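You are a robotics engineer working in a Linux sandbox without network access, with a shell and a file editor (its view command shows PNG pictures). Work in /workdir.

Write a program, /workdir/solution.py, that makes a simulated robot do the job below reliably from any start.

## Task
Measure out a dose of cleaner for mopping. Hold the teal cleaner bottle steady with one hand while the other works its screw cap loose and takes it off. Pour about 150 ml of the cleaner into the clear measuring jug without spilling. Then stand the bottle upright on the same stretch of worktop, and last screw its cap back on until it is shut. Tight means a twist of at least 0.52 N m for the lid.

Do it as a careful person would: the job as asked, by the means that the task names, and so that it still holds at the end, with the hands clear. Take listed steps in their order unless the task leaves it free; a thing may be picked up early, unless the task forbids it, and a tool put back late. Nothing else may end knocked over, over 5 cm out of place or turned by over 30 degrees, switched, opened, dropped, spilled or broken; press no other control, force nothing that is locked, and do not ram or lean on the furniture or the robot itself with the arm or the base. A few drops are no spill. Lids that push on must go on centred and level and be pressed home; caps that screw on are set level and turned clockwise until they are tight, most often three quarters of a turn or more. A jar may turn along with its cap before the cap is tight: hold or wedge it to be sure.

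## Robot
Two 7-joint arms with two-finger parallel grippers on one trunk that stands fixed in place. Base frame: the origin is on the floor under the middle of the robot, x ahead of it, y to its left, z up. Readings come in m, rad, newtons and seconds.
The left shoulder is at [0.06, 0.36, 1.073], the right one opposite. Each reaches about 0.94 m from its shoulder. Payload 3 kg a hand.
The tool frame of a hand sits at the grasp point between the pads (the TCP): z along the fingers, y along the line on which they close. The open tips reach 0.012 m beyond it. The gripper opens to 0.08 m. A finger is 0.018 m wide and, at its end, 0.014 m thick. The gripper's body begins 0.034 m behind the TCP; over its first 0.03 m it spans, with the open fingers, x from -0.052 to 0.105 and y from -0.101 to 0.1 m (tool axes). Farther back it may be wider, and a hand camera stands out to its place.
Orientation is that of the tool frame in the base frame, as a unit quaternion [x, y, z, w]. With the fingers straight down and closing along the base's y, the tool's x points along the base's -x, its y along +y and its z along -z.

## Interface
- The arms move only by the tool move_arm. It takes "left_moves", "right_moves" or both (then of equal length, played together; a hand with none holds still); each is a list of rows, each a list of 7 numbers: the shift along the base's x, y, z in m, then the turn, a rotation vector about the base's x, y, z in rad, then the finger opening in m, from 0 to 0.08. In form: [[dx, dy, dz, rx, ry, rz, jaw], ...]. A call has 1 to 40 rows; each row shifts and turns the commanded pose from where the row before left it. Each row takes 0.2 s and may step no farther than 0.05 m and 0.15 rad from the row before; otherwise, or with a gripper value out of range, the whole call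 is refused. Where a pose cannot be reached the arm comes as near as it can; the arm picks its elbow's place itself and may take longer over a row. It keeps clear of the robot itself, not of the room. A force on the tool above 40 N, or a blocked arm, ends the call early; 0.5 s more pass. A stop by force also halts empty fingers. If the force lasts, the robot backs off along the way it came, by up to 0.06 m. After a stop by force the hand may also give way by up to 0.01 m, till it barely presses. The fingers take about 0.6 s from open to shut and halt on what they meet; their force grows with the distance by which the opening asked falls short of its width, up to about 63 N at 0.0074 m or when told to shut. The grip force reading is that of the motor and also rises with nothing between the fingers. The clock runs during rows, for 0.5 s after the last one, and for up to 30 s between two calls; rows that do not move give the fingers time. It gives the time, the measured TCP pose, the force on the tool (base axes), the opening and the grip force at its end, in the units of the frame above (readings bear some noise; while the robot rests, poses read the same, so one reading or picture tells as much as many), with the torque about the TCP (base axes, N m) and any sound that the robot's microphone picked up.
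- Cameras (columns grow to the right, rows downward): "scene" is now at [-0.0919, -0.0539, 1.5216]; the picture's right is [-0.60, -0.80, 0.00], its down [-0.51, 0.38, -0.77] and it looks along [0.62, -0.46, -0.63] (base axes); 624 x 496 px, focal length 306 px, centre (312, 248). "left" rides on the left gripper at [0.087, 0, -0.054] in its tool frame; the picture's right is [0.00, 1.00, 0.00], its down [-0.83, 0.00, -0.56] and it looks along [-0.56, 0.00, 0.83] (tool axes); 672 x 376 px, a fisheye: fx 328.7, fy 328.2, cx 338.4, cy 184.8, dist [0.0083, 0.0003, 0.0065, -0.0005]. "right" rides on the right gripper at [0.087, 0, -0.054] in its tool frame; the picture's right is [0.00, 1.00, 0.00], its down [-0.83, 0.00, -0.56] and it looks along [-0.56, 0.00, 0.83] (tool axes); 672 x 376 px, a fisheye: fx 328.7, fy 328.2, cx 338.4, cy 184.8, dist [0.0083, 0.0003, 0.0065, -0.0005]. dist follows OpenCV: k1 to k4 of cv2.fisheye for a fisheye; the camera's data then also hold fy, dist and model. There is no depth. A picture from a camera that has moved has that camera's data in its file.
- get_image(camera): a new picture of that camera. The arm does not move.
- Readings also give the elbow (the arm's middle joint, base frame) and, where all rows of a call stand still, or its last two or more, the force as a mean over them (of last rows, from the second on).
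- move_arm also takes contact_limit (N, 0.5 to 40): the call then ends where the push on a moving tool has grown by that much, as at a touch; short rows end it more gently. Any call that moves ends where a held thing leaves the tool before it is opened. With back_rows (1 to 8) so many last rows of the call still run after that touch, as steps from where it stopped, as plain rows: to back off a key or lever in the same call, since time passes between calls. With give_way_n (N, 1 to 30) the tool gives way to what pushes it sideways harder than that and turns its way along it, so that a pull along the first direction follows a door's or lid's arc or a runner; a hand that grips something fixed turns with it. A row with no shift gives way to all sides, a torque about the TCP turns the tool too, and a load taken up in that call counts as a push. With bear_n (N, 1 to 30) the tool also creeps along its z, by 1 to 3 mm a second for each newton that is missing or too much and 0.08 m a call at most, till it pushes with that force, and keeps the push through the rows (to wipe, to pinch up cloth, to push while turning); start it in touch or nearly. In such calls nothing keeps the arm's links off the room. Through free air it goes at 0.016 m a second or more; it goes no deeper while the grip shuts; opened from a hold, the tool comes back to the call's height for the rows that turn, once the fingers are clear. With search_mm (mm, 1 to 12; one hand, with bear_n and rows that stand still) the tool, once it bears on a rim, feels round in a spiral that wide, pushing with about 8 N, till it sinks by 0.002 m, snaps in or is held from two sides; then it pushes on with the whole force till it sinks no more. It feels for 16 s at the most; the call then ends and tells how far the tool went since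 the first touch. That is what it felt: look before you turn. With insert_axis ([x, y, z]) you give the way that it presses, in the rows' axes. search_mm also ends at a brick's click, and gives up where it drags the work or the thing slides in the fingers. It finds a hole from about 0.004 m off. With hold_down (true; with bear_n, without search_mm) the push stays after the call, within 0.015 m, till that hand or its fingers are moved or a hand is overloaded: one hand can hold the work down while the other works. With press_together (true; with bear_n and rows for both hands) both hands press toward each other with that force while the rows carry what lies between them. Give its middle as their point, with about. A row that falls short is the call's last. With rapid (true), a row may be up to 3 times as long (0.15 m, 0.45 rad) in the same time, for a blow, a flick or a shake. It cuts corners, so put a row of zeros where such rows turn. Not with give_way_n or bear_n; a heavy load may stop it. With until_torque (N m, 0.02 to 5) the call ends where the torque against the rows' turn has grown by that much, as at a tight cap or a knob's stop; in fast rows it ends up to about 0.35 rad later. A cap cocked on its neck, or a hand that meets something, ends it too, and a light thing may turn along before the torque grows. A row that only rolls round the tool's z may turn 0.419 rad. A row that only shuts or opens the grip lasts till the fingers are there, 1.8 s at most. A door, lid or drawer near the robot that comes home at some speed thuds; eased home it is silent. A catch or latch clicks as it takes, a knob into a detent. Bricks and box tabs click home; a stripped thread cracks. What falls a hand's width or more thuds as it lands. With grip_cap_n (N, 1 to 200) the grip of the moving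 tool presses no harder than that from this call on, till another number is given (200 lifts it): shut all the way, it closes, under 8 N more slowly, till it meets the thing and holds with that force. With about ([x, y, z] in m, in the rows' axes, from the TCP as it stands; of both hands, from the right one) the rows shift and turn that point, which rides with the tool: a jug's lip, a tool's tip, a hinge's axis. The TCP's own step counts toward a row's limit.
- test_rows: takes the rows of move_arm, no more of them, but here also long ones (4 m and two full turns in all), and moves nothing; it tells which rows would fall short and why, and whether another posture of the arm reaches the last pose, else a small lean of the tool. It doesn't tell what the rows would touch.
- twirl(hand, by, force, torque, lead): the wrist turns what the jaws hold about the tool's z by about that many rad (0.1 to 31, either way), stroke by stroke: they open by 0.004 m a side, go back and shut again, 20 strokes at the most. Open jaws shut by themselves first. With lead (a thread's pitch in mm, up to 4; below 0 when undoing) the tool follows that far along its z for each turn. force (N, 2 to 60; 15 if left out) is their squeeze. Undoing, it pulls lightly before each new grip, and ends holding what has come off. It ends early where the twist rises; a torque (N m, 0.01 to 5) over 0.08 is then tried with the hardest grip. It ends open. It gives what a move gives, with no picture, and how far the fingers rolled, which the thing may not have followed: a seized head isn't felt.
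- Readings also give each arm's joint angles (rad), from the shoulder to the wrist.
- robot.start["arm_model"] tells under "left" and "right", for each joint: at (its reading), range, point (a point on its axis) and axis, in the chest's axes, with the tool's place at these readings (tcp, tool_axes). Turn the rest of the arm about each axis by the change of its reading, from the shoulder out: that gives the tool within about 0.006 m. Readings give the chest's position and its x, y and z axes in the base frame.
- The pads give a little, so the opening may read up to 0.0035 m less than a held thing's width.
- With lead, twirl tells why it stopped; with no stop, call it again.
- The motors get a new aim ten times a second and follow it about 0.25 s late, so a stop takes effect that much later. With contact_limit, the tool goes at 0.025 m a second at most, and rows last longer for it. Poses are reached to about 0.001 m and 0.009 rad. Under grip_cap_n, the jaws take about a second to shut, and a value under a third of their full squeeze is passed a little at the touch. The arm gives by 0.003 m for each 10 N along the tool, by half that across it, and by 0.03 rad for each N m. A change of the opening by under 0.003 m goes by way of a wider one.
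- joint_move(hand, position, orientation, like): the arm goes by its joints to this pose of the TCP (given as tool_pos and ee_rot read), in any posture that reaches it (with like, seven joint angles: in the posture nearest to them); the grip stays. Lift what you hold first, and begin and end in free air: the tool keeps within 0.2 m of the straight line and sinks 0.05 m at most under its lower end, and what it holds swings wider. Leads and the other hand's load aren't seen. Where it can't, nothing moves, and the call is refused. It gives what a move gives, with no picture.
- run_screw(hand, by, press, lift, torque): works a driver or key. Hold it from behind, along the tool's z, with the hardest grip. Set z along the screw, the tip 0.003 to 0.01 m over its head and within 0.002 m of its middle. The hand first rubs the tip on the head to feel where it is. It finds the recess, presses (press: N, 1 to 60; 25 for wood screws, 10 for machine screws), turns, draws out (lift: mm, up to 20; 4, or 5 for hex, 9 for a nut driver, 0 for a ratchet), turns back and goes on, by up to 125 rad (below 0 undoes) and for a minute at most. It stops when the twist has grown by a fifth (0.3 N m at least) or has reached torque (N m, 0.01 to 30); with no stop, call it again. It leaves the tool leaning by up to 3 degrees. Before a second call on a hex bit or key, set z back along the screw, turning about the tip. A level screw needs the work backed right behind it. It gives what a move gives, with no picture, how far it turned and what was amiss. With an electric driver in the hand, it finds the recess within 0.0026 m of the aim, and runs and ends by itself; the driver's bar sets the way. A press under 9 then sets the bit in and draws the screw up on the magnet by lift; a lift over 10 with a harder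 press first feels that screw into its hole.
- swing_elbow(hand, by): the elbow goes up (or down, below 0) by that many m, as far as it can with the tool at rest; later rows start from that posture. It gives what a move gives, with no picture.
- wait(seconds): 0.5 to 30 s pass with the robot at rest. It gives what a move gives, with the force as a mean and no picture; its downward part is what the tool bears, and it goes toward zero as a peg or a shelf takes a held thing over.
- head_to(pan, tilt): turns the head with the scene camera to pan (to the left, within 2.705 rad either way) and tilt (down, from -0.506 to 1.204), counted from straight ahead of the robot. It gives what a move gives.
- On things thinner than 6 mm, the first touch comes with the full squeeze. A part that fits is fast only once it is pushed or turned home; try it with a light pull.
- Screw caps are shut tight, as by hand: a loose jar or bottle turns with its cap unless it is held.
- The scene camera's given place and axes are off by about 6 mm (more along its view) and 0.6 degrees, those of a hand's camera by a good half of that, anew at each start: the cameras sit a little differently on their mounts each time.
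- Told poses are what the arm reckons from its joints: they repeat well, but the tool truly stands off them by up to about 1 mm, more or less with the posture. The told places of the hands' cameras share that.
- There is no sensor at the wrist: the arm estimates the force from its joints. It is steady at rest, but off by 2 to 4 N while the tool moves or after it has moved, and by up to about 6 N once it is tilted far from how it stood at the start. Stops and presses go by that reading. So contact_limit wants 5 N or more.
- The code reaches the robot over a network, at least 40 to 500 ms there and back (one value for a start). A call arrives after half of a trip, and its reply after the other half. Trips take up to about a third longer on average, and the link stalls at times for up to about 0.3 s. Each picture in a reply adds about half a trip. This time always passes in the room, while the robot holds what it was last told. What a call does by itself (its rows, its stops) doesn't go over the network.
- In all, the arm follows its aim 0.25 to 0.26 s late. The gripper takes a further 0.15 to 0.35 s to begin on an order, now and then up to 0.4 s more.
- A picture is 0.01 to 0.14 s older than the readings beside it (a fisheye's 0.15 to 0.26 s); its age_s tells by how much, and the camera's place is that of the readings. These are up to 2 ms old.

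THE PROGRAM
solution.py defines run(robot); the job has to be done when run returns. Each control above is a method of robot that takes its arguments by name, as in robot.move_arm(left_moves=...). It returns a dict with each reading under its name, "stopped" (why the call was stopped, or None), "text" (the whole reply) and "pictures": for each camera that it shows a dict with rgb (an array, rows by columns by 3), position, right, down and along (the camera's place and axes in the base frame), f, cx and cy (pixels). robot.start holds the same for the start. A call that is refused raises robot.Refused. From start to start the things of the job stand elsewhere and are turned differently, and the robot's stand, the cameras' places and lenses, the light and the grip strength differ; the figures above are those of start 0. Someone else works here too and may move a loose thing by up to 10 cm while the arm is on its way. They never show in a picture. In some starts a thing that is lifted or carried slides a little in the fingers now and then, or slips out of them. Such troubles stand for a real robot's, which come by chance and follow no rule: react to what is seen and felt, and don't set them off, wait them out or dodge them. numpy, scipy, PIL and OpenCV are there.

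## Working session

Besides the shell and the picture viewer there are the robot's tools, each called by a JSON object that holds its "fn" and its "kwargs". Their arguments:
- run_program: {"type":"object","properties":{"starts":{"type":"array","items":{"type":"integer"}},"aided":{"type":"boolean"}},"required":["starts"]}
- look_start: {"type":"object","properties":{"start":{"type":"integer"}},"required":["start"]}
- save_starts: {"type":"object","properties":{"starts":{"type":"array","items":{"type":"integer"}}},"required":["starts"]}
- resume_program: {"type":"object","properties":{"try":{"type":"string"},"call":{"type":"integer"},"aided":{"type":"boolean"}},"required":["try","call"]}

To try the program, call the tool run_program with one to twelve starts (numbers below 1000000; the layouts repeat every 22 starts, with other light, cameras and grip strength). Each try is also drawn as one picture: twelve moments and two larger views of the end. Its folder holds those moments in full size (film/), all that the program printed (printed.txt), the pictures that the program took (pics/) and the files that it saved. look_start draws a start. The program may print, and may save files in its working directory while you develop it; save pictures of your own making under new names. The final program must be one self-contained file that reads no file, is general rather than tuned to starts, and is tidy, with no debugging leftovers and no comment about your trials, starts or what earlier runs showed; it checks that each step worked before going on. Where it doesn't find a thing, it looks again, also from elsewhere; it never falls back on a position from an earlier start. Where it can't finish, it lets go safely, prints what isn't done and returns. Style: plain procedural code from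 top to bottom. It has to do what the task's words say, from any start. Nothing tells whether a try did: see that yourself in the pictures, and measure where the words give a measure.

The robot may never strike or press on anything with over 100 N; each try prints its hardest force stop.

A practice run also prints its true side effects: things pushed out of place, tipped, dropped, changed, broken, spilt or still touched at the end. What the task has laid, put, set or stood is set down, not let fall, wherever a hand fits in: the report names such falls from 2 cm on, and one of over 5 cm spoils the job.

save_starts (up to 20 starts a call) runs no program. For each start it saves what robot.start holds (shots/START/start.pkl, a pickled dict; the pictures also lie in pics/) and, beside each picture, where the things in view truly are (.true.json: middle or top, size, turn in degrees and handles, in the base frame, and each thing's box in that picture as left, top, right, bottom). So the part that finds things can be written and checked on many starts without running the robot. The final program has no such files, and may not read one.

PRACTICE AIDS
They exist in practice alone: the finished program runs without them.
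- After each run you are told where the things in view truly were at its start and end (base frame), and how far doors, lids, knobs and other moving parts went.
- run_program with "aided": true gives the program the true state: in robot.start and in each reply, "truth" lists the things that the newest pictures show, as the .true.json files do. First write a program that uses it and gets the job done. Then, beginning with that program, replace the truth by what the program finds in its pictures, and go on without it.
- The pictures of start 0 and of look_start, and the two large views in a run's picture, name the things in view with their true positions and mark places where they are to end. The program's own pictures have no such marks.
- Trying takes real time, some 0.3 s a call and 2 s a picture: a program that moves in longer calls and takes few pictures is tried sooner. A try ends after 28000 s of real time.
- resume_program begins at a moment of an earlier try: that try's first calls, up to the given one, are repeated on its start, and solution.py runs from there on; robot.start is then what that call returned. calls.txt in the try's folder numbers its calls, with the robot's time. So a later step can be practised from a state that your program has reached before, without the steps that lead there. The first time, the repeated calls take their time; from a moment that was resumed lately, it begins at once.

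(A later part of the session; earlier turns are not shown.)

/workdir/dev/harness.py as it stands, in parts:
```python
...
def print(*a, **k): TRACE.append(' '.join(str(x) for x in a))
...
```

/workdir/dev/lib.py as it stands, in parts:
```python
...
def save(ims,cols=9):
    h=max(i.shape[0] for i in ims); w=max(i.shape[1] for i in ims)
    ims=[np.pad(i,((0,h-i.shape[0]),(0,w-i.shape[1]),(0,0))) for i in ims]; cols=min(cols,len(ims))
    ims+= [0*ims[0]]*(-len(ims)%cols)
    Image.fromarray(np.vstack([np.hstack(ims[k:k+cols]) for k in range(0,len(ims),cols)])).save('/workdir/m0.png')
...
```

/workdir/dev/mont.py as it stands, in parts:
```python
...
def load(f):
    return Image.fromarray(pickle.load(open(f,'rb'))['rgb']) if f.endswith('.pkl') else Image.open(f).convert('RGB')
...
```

```bash
cd /workdir && python3 dev/dose_check.py 043 '{"5008":[0.603,-0.157,98],"5009":[0.727,-0.209,92],"5010":[0.885,-0.165,-154],"5011":[0.86,-0.229,9],"5012":[0.756,-0.146,-46],"5013":[0.702,-0.018,132],"5014":[0.812,-0.106,13],"5015":[0.614,-0.147,-34],"5016":[0.499,-0.516,47],"5017":[0.592,-0.081,106],"5018":[0.678,-0.018,-173],"5019":[0.805,-0.14,169]}'; head -c 1500 runs/043_start5009/calls.txt
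```

```text
5008 101_right.json 150
5009 136_right.json 153
5010 099_right.json 151
5011 106_right.json 154
5012 102_right.json 150
5013 102_left.json 150
5014 118_right.json 149
5015 133_right.json 152
5016 114_right.json 159
5017 103_left.json 153
5018 117_left.json 151
5019 140_right.json 151
1 18.3 s joint_move
2 20.0 s joint_move
3 20.2 s get_image
4 20.5 s get_image
5 23.5 s move_arm
6 26.2 s move_arm
7 30.1 s move_arm
8 31.6 s move_arm
9 34.6 s move_arm
10 37.7 s move_arm
11 39.5 s move_arm
12 41.0 s move_arm
13 41.2 s get_image
14 41.5 s get_image
15 45.4 s joint_move
16 47.2 s joint_move
17 48.5 s joint_move
18 48.7 s get_image
19 49.0 s get_image
20 50.7 s move_arm
21 53.4 s move_arm
22 57.5 s move_arm
23 59.0 s move_arm
24 60.9 s move_arm
25 64.0 s move_arm
26 66.7 s move_arm
27 68.2 s move_arm
28 68.4 s get_image
29 68.8 s get_image
30 73.2 s joint_move
31 75.3 s joint_move
32 75.5 s get_image
33 75.8 s get_image
34 78.2 s move_arm
35 81.0 s move_arm
36 85.1 s move_arm
37 86.6 s move_arm
38 88.5 s move_arm
39 91.6 s move_arm
40 93.8 s move_arm
41 95.4 s move_arm
42 95.6 s get_image
43 95.9 s get_image
44 99.6 s joint_move
45 101.2 s joint_move
46 102.6 s joint_move
47 102.8 s get_image
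48 103.1 s get_image
49 108.3 s joint_move
50 109.7 s joint_move
51 112.4 s joint_move
52 113.9 s joint_move
53 114.1 s get_image
54 114.4 s get_image
55 116.0 s move_arm
56 119.7 s move_arm
57 121.5 s move_arm
58 121.7 s get_image
59 124.2 s move_arm
60 124.5 s get_image
61 127.9 s move_arm
62 128.1 s get_image
63 130.5 s move_arm
64 133.3 s move_arm
65 134.2 s move_arm
66 175.7 s twirl
67 177.1 s move_arm
68 179.8 s move_arm
69 180.1 s get_image
70 185.6 s joint_move
71 187.4 s joint_move
72 189.1 s joint_move
73 189.3 s get_image
74 189.7 s test_rows
75 191.4 s move_arm
```

View /workdir/m0.png

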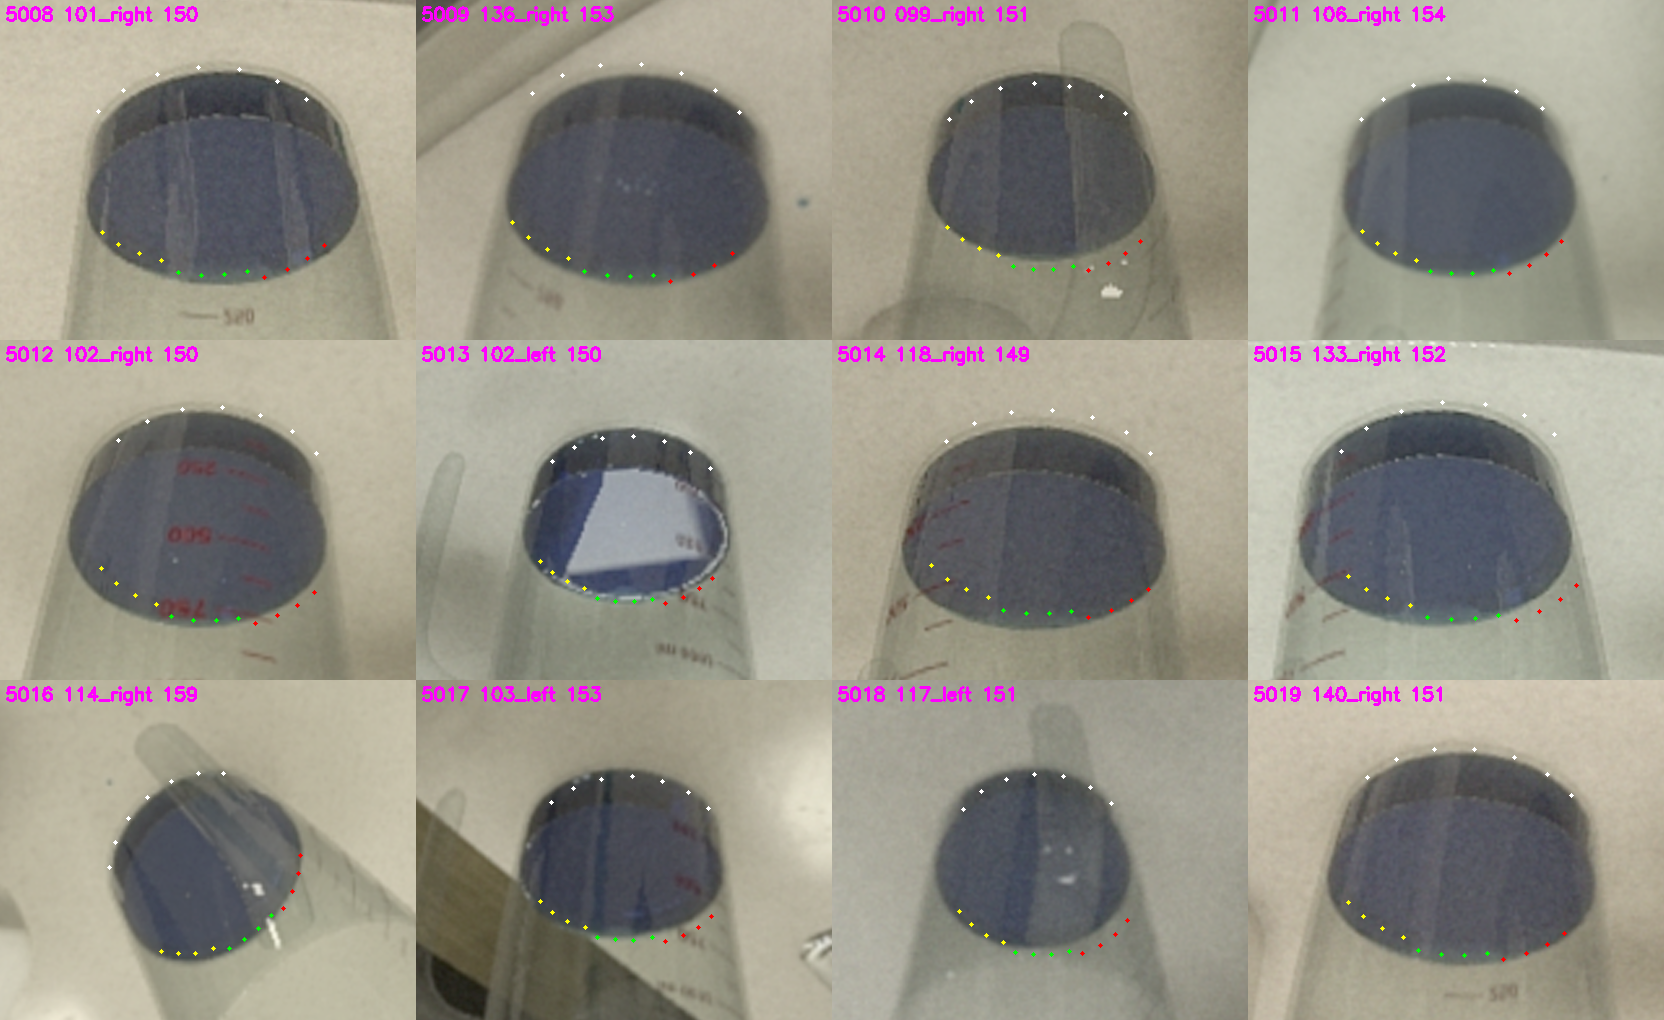

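View /workdir/runs/043_start5009/film.png

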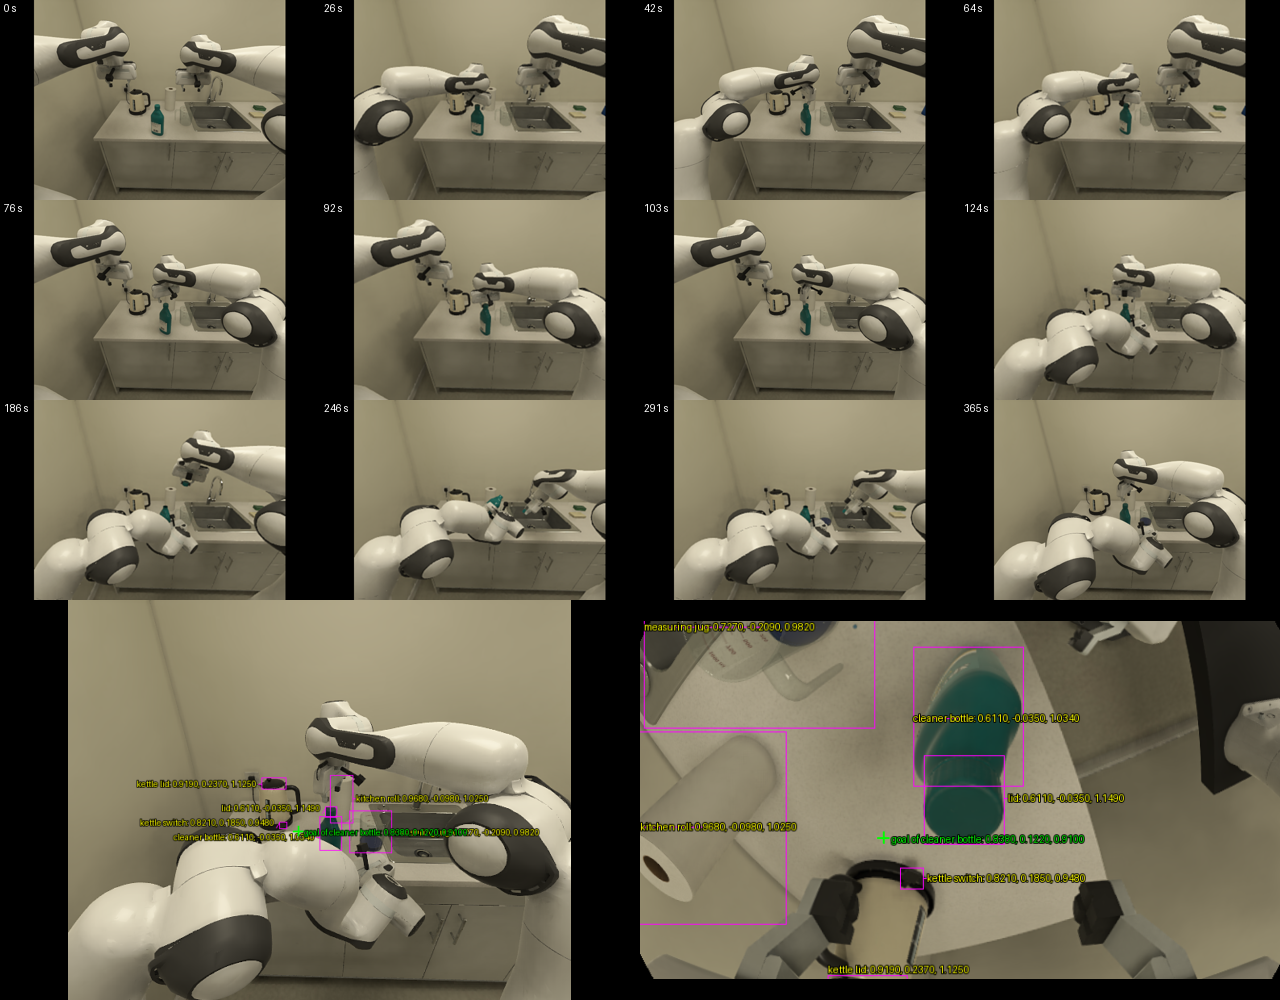

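```bash
cd /workdir && python3 - <<'E'
import json,glob,numpy as np
for i in (0,1,14,15,16,17,3):
    for f in glob.glob(f'shots/{i}/pics/*scene*.true.json'):
        d=json.load(open(f))
        L=d if isinstance(d,list) else d.get('things',d)
        for t in (L if isinstance(L,list) else L.values()):
            if 'worktop' in json.dumps(t): print(i,t)
E
cmp solution.py dev/solution_clean_042.py && echo same
```

```text
0 {'name': 'left tea point worktop', 'top': [0.644, -0.541, 0.91], 'size': [0.747, 0.596], 'yaw': -135.0}
1 {'name': 'left tea point worktop', 'top': [0.838, 0.172, 0.91], 'size': [0.747, 0.596], 'yaw': -90.0}
14 {'name': 'left tea point worktop', 'top': [0.838, 0.072, 0.91], 'size': [0.747, 0.596], 'yaw': -90.0}
15 {'name': 'left tea point worktop', 'top': [0.838, 0.122, 0.91], 'size': [0.747, 0.596], 'yaw': -90.0}
16 {'name': 'left tea point worktop', 'top': [0.838, 0.122, 0.91], 'size': [0.747, 0.596], 'yaw': -90.0}
17 {'name': 'left tea point worktop', 'top': [0.838, 0.072, 0.91], 'size': [0.747, 0.596], 'yaw': -90.0}
3 {'name': 'left tea point worktop', 'top': [0.888, 0.072, 0.91], 'size': [0.747, 0.596], 'yaw': -90.0}
same
```

{"fn": "run_program", "kwargs": {"starts": [5020,5021,5022,5023,5024,5025,5026,5027,5028,5029,5031,5039]}}

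```text
start 5020: the program ran to its end; ended at 345 s after 147 calls; force stops 0; side effects: none; picture: runs/044_start5020/film.png
truly, at the start (base frame, m): cleaner bottle middle [0.698, 0.168, 1.034], turned 95.0 degrees; measuring jug middle [0.701, -0.156, 0.982], turned 175.0 degrees; left tea point worktop top [0.888, 0.122, 0.91], turned -90.0 degrees; lid middle [0.698, 0.168, 1.149], turned 95.0 degrees
truly, at the end (base frame, m): cleaner bottle middle [0.663, 0.043, 1.034], turned 10.0 degrees; measuring jug middle [0.701, -0.156, 0.982], turned 175.0 degrees; left tea point worktop top [0.888, 0.122, 0.91], turned -90.0 degrees; lid middle [0.663, 0.043, 1.149], turned 88.0 degrees; kettle switch middle [0.871, 0.185, 0.948], turned to 0.0 degrees (shut 0.0, open 14.0); kitchen roll middle [0.949, -0.098, 1.025], turned 180.0 degrees; kettle lid middle [0.969, 0.237, 1.125], turned to -0.0 degrees (shut 0.0, open 82.0); kettle middle [0.968, 0.209, 1.024], turned -90.0 degrees
truly, parts that move: kettle lid turns from 0 (shut) to 82 (open) degrees: -0 at the start, -0 to -0 on the way, -0 at the end; kettle switch turns from 0 (shut) to 14 (open) degrees: 0 at the start, 0 to 0 on the way, 0 at the end
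The jug holds about 150 ml of cleaner.

start 5021: the program ran to its end; ended at 335 s after 111 calls; force stops 0; side effects: none; picture: runs/044_start5021/film.png
truly, at the start (base frame, m): cleaner bottle middle [0.575, 0.141, 1.034], turned -34.0 degrees; measuring jug middle [0.751, -0.083, 0.982], turned -49.0 degrees; left tea point worktop top [0.838, 0.123, 0.91], turned -90.0 degrees; lid middle [0.575, 0.141, 1.149], turned -34.0 degrees
truly, at the end (base frame, m): cleaner bottle middle [0.613, 0.08, 1.034], turned 31.0 degrees; measuring jug middle [0.751, -0.083, 0.982], turned -49.0 degrees; left tea point worktop top [0.838, 0.123, 0.91], turned -90.0 degrees; lid middle [0.613, 0.08, 1.15], turned 112.0 degrees; kettle switch middle [0.821, 0.185, 0.948], turned to 0.0 degrees (shut 0.0, open 14.0); kettle lid middle [0.919, 0.237, 1.125], turned to -0.0 degrees (shut 0.0, open 82.0); kettle middle [0.918, 0.209, 1.024], turned -90.0 degrees; kitchen roll middle [1.008, 0.017, 1.025], turned -180.0 degrees
truly, parts that move: kettle switch turns from 0 (shut) to 14 (open) degrees: 0 at the start, 0 to 0 on the way, 0 at the end; kettle lid turns from 0 (shut) to 82 (open) degrees: -0 at the start, -0 to -0 on the way, -0 at the end
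The jug holds about 146 ml of cleaner.

start 5022: the program ran to its end; ended at 312 s after 117 calls; force stops 0; side effects: none; picture: runs/044_start5022/film.png
truly, at the start (base frame, m): cleaner bottle middle [0.614, 0.323, 1.034], turned 112.0 degrees; measuring jug middle [0.789, -0.092, 0.982], turned -11.0 degrees; left tea point worktop top [0.888, 0.072, 0.91], turned -90.0 degrees; lid middle [0.614, 0.323, 1.149], turned 112.0 degrees
truly, at the end (base frame, m): cleaner bottle middle [0.659, 0.053, 1.034], turned 145.0 degrees; measuring jug middle [0.789, -0.092, 0.982], turned -11.0 degrees; left tea point worktop top [0.888, 0.072, 0.91], turned -90.0 degrees; lid middle [0.659, 0.053, 1.15], turned -140.0 degrees; kettle switch middle [0.871, 0.135, 0.948], turned to 0.0 degrees (shut 0.0, open 14.0); kettle lid middle [0.969, 0.187, 1.125], turned to -0.0 degrees (shut 0.0, open 82.0); kettle middle [0.968, 0.159, 1.024], turned -90.0 degrees; kettle base middle [0.968, 0.19, 0.921], turned -90.0 degrees
truly, parts that move: kettle lid turns from 0 (shut) to 82 (open) degrees: -0 at the start, -0 to -0 on the way, -0 at the end; kettle switch turns from 0 (shut) to 14 (open) degrees: 0 at the start, 0 to 0 on the way, 0 at the end
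The jug holds about 146 ml of cleaner.

start 5023: the program ran to its end; ended at 278 s after 114 calls; force stops 0; side effects: none; picture: runs/044_start5023/film.png
truly, at the start (base frame, m): cleaner bottle middle [0.591, 0.196, 1.034], turned -178.0 degrees; measuring jug middle [0.624, -0.063, 0.982], turned 102.0 degrees; left tea point worktop top [0.838, 0.122, 0.91], turned -90.0 degrees; lid middle [0.591, 0.196, 1.149], turned -178.0 degrees
truly, at the end (base frame, m): cleaner bottle middle [0.609, 0.138, 1.034], turned 166.0 degrees; measuring jug middle [0.624, -0.063, 0.982], turned 102.0 degrees; left tea point worktop top [0.838, 0.122, 0.91], turned -90.0 degrees; lid middle [0.609, 0.138, 1.15], turned -93.0 degrees; kettle switch middle [0.821, 0.185, 0.948], turned to 0.0 degrees (shut 0.0, open 14.0); kettle lid middle [0.919, 0.237, 1.125], turned to -0.0 degrees (shut 0.0, open 82.0); kettle middle [0.918, 0.209, 1.024], turned -90.0 degrees; kettle base middle [0.918, 0.24, 0.921], turned -90.0 degrees
truly, parts that move: kettle lid turns from 0 (shut) to 82 (open) degrees: -0 at the start, -0 to -0 on the way, -0 at the end; kettle switch turns from 0 (shut) to 14 (open) degrees: 0 at the start, 0 to 0 on the way, 0 at the end
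The jug holds about 147 ml of cleaner.

start 5024: the program ran to its end; ended at 306 s after 111 calls; force stops 0; side effects: none; picture: runs/044_start5024/film.png
truly, at the start (base frame, m): cleaner bottle middle [0.677, 0.331, 1.034], turned -150.0 degrees; measuring jug middle [0.654, -0.173, 0.982], turned -9.0 degrees; left tea point worktop top [0.838, 0.072, 0.91], turned -90.0 degrees; lid middle [0.677, 0.331, 1.149], turned -150.0 degrees
truly, at the end (base frame, m): cleaner bottle middle [0.618, 0.052, 1.034], turned -170.0 degrees; measuring jug middle [0.654, -0.173, 0.982], turned -9.0 degrees; left tea point worktop top [0.838, 0.072, 0.91], turned -90.0 degrees; lid middle [0.618, 0.052, 1.15], turned -17.0 degrees; kettle switch middle [0.821, 0.135, 0.948], turned to 0.0 degrees (shut 0.0, open 14.0); kettle lid middle [0.919, 0.187, 1.125], turned to -0.0 degrees (shut 0.0, open 82.0); kettle middle [0.918, 0.159, 1.024], turned -90.0 degrees
truly, parts that move: kettle lid turns from 0 (shut) to 82 (open) degrees: -0 at the start, -0 to -0 on the way, -0 at the end; kettle switch turns from 0 (shut) to 14 (open) degrees: 0 at the start, 0 to 0 on the way, 0 at the end
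The jug holds about 148 ml of cleaner.

start 5025: the program ran to its end; ended at 314 s after 115 calls; force stops 0; side effects: none; picture: runs/044_start5025/film.png
truly, at the start (base frame, m): cleaner bottle middle [0.602, 0.193, 1.034], turned 176.0 degrees; measuring jug middle [0.649, -0.077, 0.982], turned -17.0 degrees; left tea point worktop top [0.838, 0.122, 0.91], turned -90.0 degrees; lid middle [0.602, 0.193, 1.149], turned 176.0 degrees
truly, at the end (base frame, m): cleaner bottle middle [0.614, 0.142, 1.034], turned 165.0 degrees; measuring jug middle [0.649, -0.077, 0.982], turned -17.0 degrees; left tea point worktop top [0.838, 0.122, 0.91], turned -90.0 degrees; lid middle [0.614, 0.142, 1.15], turned -97.0 degrees; kettle switch middle [0.821, 0.185, 0.948], turned to 0.0 degrees (shut 0.0, open 14.0); kettle lid middle [0.919, 0.237, 1.125], turned to -0.0 degrees (shut 0.0, open 82.0); kettle middle [0.918, 0.209, 1.024], turned -90.0 degrees; kettle base middle [0.918, 0.24, 0.921], turned -90.0 degrees
truly, parts that move: kettle lid turns from 0 (shut) to 82 (open) degrees: -0 at the start, -0 to -0 on the way, -0 at the end; kettle switch turns from 0 (shut) to 14 (open) degrees: 0 at the start, 0 to 0 on the way, 0 at the end
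The jug holds about 151 ml of cleaner.

start 5026: the program ran to its end; ended at 286 s after 109 calls; force stops 0; side effects: none; picture: runs/044_start5026/film.png
truly, at the start (base frame, m): cleaner bottle middle [0.841, 0.405, 1.034], turned 42.0 degrees; measuring jug middle [0.722, -0.108, 0.982], turned -150.0 degrees; left tea point worktop top [0.888, 0.072, 0.91], turned -90.0 degrees
truly, at the end (base frame, m): cleaner bottle middle [0.698, 0.12, 1.034], turned -36.0 degrees; measuring jug middle [0.722, -0.108, 0.982], turned -150.0 degrees; left tea point worktop top [0.888, 0.072, 0.91], turned -90.0 degrees; lid middle [0.698, 0.12, 1.149], turned 92.0 degrees; kettle switch middle [0.871, 0.135, 0.948], turned to 0.0 degrees (shut 0.0, open 14.0); kettle lid middle [0.969, 0.187, 1.125], turned to -0.0 degrees (shut 0.0, open 82.0); kettle middle [0.968, 0.159, 1.024], turned -90.0 degrees; kettle base middle [0.968, 0.19, 0.921], turned -90.0 degrees; kitchen roll middle [1.058, -0.028, 1.025], turned 180.0 degrees
truly, parts that move: kettle lid turns from 0 (shut) to 82 (open) degrees: -0 at the start, -0 to -0 on the way, -0 at the end; kettle switch turns from 0 (shut) to 14 (open) degrees: 0 at the start, 0 to 0 on the way, 0 at the end
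The jug holds about 152 ml of cleaner.

start 5027: the program ran to its end; ended at 403 s after 161 calls; force stops 0; side effects: none; picture: runs/044_start5027/film.png
truly, at the start (base frame, m): cleaner bottle middle [0.701, 0.341, 1.034], turned -177.0 degrees; measuring jug middle [0.66, -0.18, 0.982], turned 36.0 degrees; left tea point worktop top [0.838, 0.072, 0.91], turned -90.0 degrees; lid middle [0.701, 0.341, 1.149], turned -177.0 degrees
truly, at the end (base frame, m): cleaner bottle middle [0.613, 0.062, 1.034], turned -160.0 degrees; measuring jug middle [0.66, -0.18, 0.982], turned 36.0 degrees; left tea point worktop top [0.838, 0.072, 0.91], turned -90.0 degrees; lid middle [0.613, 0.062, 1.149], turned -72.0 degrees; kettle switch middle [0.821, 0.135, 0.948], turned to 0.0 degrees (shut 0.0, open 14.0); kettle lid middle [0.919, 0.187, 1.125], turned to -0.0 degrees (shut 0.0, open 82.0); kettle middle [0.918, 0.159, 1.024], turned -90.0 degrees; kitchen roll middle [0.938, -0.148, 1.025], turned -180.0 degrees
truly, parts that move: kettle lid turns from 0 (shut) to 82 (open) degrees: -0 at the start, -0 to -0 on the way, -0 at the end; kettle switch turns from 0 (shut) to 14 (open) degrees: 0 at the start, 0 to 0 on the way, 0 at the end
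The jug holds about 146 ml of cleaner.

start 5028: the program ran to its end; ended at 340 s after 123 calls; force stops 0; side effects: none; picture: runs/044_start5028/film.png
truly, at the start (base frame, m): cleaner bottle middle [0.713, 0.04, 1.034], turned 38.0 degrees; measuring jug middle [0.684, -0.223, 0.982], turned -175.0 degrees; left tea point worktop top [0.838, -0.078, 0.91], turned -90.0 degrees; lid middle [0.713, 0.04, 1.149], turned 38.0 degrees
truly, at the end (base frame, m): cleaner bottle middle [0.614, -0.002, 1.034], turned 29.0 degrees; measuring jug middle [0.684, -0.223, 0.982], turned -175.0 degrees; left tea point worktop top [0.838, -0.078, 0.91], turned -90.0 degrees; lid middle [0.614, -0.002, 1.149], turned 117.0 degrees; kettle switch middle [0.821, -0.015, 0.948], turned to 0.0 degrees (shut 0.0, open 14.0); kettle lid middle [0.919, 0.037, 1.125], turned to -0.0 degrees (shut 0.0, open 82.0); kettle middle [0.918, 0.009, 1.024], turned -90.0 degrees; kettle base middle [0.918, 0.04, 0.921], turned -90.0 degrees
truly, parts that move: kettle lid turns from 0 (shut) to 82 (open) degrees: -0 at the start, -0 to -0 on the way, -0 at the end; kettle switch turns from 0 (shut) to 14 (open) degrees: 0 at the start, 0 to 0 on the way, 0 at the end
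The jug holds about 153 ml of cleaner.

start 5029: the program ran to its end; ended at 296 s after 118 calls; force stops 0; side effects: none; picture: runs/044_start5029/film.png
truly, at the start (base frame, m): cleaner bottle middle [0.674, 0.163, 1.034], turned 7.0 degrees; measuring jug middle [0.679, -0.073, 0.982], turned 88.0 degrees; left tea point worktop top [0.838, 0.122, 0.91], turned -90.0 degrees; lid middle [0.674, 0.163, 1.149], turned 7.0 degrees; kitchen roll middle [0.875, -0.098, 1.025], turned 180.0 degrees
truly, at the end (base frame, m): cleaner bottle middle [0.611, 0.086, 1.034], turned 6.0 degrees; measuring jug middle [0.679, -0.073, 0.982], turned 88.0 degrees; left tea point worktop top [0.838, 0.122, 0.91], turned -90.0 degrees; lid middle [0.611, 0.086, 1.149], turned 47.0 degrees; kettle switch middle [0.821, 0.185, 0.948], turned to 0.0 degrees (shut 0.0, open 14.0); kettle lid middle [0.919, 0.237, 1.125], turned to -0.0 degrees (shut 0.0, open 82.0); kitchen roll middle [0.875, -0.098, 1.025], turned 180.0 degrees; kettle middle [0.918, 0.209, 1.024], turned -90.0 degrees
truly, parts that move: kettle lid turns from 0 (shut) to 82 (open) degrees: -0 at the start, -0 to -0 on the way, -0 at the end; kettle switch turns from 0 (shut) to 14 (open) degrees: 0 at the start, 0 to 0 on the way, 0 at the end
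The jug holds about 153 ml of cleaner.

start 5031: the program ran to its end; ended at 337 s after 142 calls; force stops 0; side effects: none; picture: runs/044_start5031/film.png
truly, at the start (base frame, m): cleaner bottle middle [0.595, 0.021, 1.034], turned 68.0 degrees; measuring jug middle [0.727, -0.209, 0.982], turned 92.0 degrees; left tea point worktop top [0.838, 0.122, 0.91], turned -90.0 degrees; lid middle [0.595, 0.021, 1.149], turned 68.0 degrees; kettle lid middle [0.919, 0.237, 1.125], turned to -0.0 degrees (shut 0.0, open 82.0)
truly, at the end (base frame, m): cleaner bottle middle [0.618, -0.041, 1.034], turned 33.0 degrees; measuring jug middle [0.727, -0.209, 0.982], turned 92.0 degrees; left tea point worktop top [0.838, 0.122, 0.91], turned -90.0 degrees; lid middle [0.618, -0.041, 1.15], turned 90.0 degrees; kitchen roll middle [0.968, -0.098, 1.025], turned 180.0 degrees; kettle switch middle [0.821, 0.185, 0.948], turned to 0.0 degrees (shut 0.0, open 14.0); kettle lid middle [0.919, 0.237, 1.125], turned to -0.0 degrees (shut 0.0, open 82.0)
truly, parts that move: kettle lid turns from 0 (shut) to 82 (open) degrees: -0 at the start, -0 to -0 on the way, -0 at the end; kettle switch turns from 0 (shut) to 14 (open) degrees: 0 at the start, 0 to 0 on the way, 0 at the end
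The jug holds about 148 ml of cleaner.

start 5039: the program ran to its end; ended at 401 s after 147 calls; force stops 0; side effects: none; picture: runs/044_start5039/film.png
truly, at the start (base frame, m): cleaner bottle middle [0.597, 0.348, 1.034], turned -119.0 degrees; measuring jug middle [0.592, -0.081, 0.982], turned 106.0 degrees; left tea point worktop top [0.838, 0.172, 0.91], turned -90.0 degrees; lid middle [0.597, 0.348, 1.149], turned -119.0 degrees
truly, at the end (base frame, m): cleaner bottle middle [0.604, 0.132, 1.034], turned 157.0 degrees; measuring jug middle [0.592, -0.081, 0.982], turned 106.0 degrees; left tea point worktop top [0.838, 0.172, 0.91], turned -90.0 degrees; lid middle [0.604, 0.132, 1.15], turned -79.0 degrees; kettle switch middle [0.822, 0.235, 0.948], turned to 0.0 degrees (shut 0.0, open 14.0); kettle lid middle [0.919, 0.287, 1.125], turned to -0.0 degrees (shut 0.0, open 82.0); kettle middle [0.918, 0.259, 1.024], turned -90.0 degrees; kettle base middle [0.918, 0.29, 0.921], turned -90.0 degrees
truly, parts that move: kettle lid turns from 0 (shut) to 82 (open) degrees: -0 at the start, -0 to -0 on the way, -0 at the end; kettle switch turns from 0 (shut) to 14 (open) degrees: 0 at the start, 0 to 0 on the way, 0 at the end
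The jug holds about 146 ml of cleaner.
```

```bash
cd /workdir && python3 dev/dose_check.py 044 '{"5020":[0.701,-0.156,175],"5021":[0.751,-0.083,-49],"5022":[0.789,-0.092,-11],"5023":[0.624,-0.063,102],"5024":[0.654,-0.173,-9],"5025":[0.649,-0.077,-17],"5026":[0.722,-0.108,-150],"5027":[0.66,-0.18,36],"5028":[0.684,-0.223,-175],"5029":[0.679,-0.073,88],"5031":[0.727,-0.209,92],"5039":[0.592,-0.081,106]}'
for d in runs/043_* runs/044_*; do echo "$d test_rows=$(grep -c test_rows $d/calls.txt) waits=$(grep -c wait $d/calls.txt) twirls=$(grep -c twirl $d/calls.txt) | $(tr '\n' ' ' < $d/printed.txt)"; done
python3 - <<'E'
from PIL import Image
import glob
fs=sorted(glob.glob('/workdir/runs/04[34]_start*/film.png'))
for k,part in enumerate((fs[:12],fs[12:])):
    M=Image.new('RGB',(4*480,3*280))
    for i,f in enumerate(part):
        im=Image.open(f); w,h=im.size
        M.paste(im.crop((w//2,620,w,980)).resize((480,270)),((i%4)*480,(i//4)*280))
    M.save(f'/workdir/m{k+1}.png')
E
```

```text
5020 133_right.json 149
5021 099_right.json 146
5022 100_left.json 146
5023 098_left.json 147
5024 098_right.json 148
5025 099_left.json 151
5026 097_left.json 152
5027 153_right.json 146
5028 106_right.json 153
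5029 099_right.json 153
5031 129_right.json 148
5039 139_left.json 146
runs/043_start5008 test_rows=1 waits=1 twirls=2 | The jug holds about 150 ml of cleaner. 
runs/043_start5009 test_rows=1 waits=1 twirls=2 | The jug holds about 153 ml of cleaner. 
runs/043_start5010 test_rows=1 waits=1 twirls=2 | The jug holds about 151 ml of cleaner. 
runs/043_start5011 test_rows=1 waits=1 twirls=2 | The jug holds about 154 ml of cleaner. 
runs/043_start5012 test_rows=1 waits=1 twirls=2 | The jug holds about 150 ml of cleaner. 
runs/043_start5013 test_rows=1 waits=1 twirls=2 | The jug holds about 150 ml of cleaner. 
runs/043_start5014 test_rows=2 waits=2 twirls=2 | The jug holds about 149 ml of cleaner. 
runs/043_start5015 test_rows=2 waits=2 twirls=2 | The jug holds about 151 ml of cleaner. 
runs/043_start5016 test_rows=1 waits=1 twirls=2 | The jug holds about 151 ml of cleaner. 
runs/043_start5017 test_rows=1 waits=1 twirls=2 | The jug holds about 153 ml of cleaner. 
runs/043_start5018 test_rows=2 waits=2 twirls=3 | The jug holds about 151 ml of cleaner. 
runs/043_start5019 test_rows=1 waits=1 twirls=2 | The jug holds about 151 ml of cleaner. 
runs/044_start5020 test_rows=2 waits=2 twirls=2 | The jug holds about 150 ml of cleaner. 
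runs/044_start5021 test_rows=1 waits=1 twirls=2 | The jug holds about 146 ml of cleaner. 
runs/044_start5022 test_rows=1 waits=1 twirls=2 | The jug holds about 146 ml of cleaner. 
runs/044_start5023 test_rows=1 waits=1 twirls=2 | The jug holds about 147 ml of cleaner. 
runs/044_start5024 test_rows=1 waits=1 twirls=2 | The jug holds about 148 ml of cleaner. 
runs/044_start5025 test_rows=1 waits=1 twirls=2 | The jug holds about 151 ml of cleaner. 
runs/044_start5026 test_rows=1 waits=1 twirls=2 | The jug holds about 152 ml of cleaner. 
runs/044_start5027 test_rows=3 waits=3 twirls=2 | The jug holds about 146 ml of cleaner. 
runs/044_start5028 test_rows=1 waits=1 twirls=2 | The jug holds about 153 ml of cleaner. 
runs/044_start5029 test_rows=1 waits=1 twirls=2 | The jug holds about 153 ml of cleaner. 
runs/044_start5031 test_rows=2 waits=2 twirls=2 | The jug holds about 148 ml of cleaner. 
runs/044_start5039 test_rows=2 waits=2 twirls=2 | The jug holds about 146 ml of cleaner. 
```

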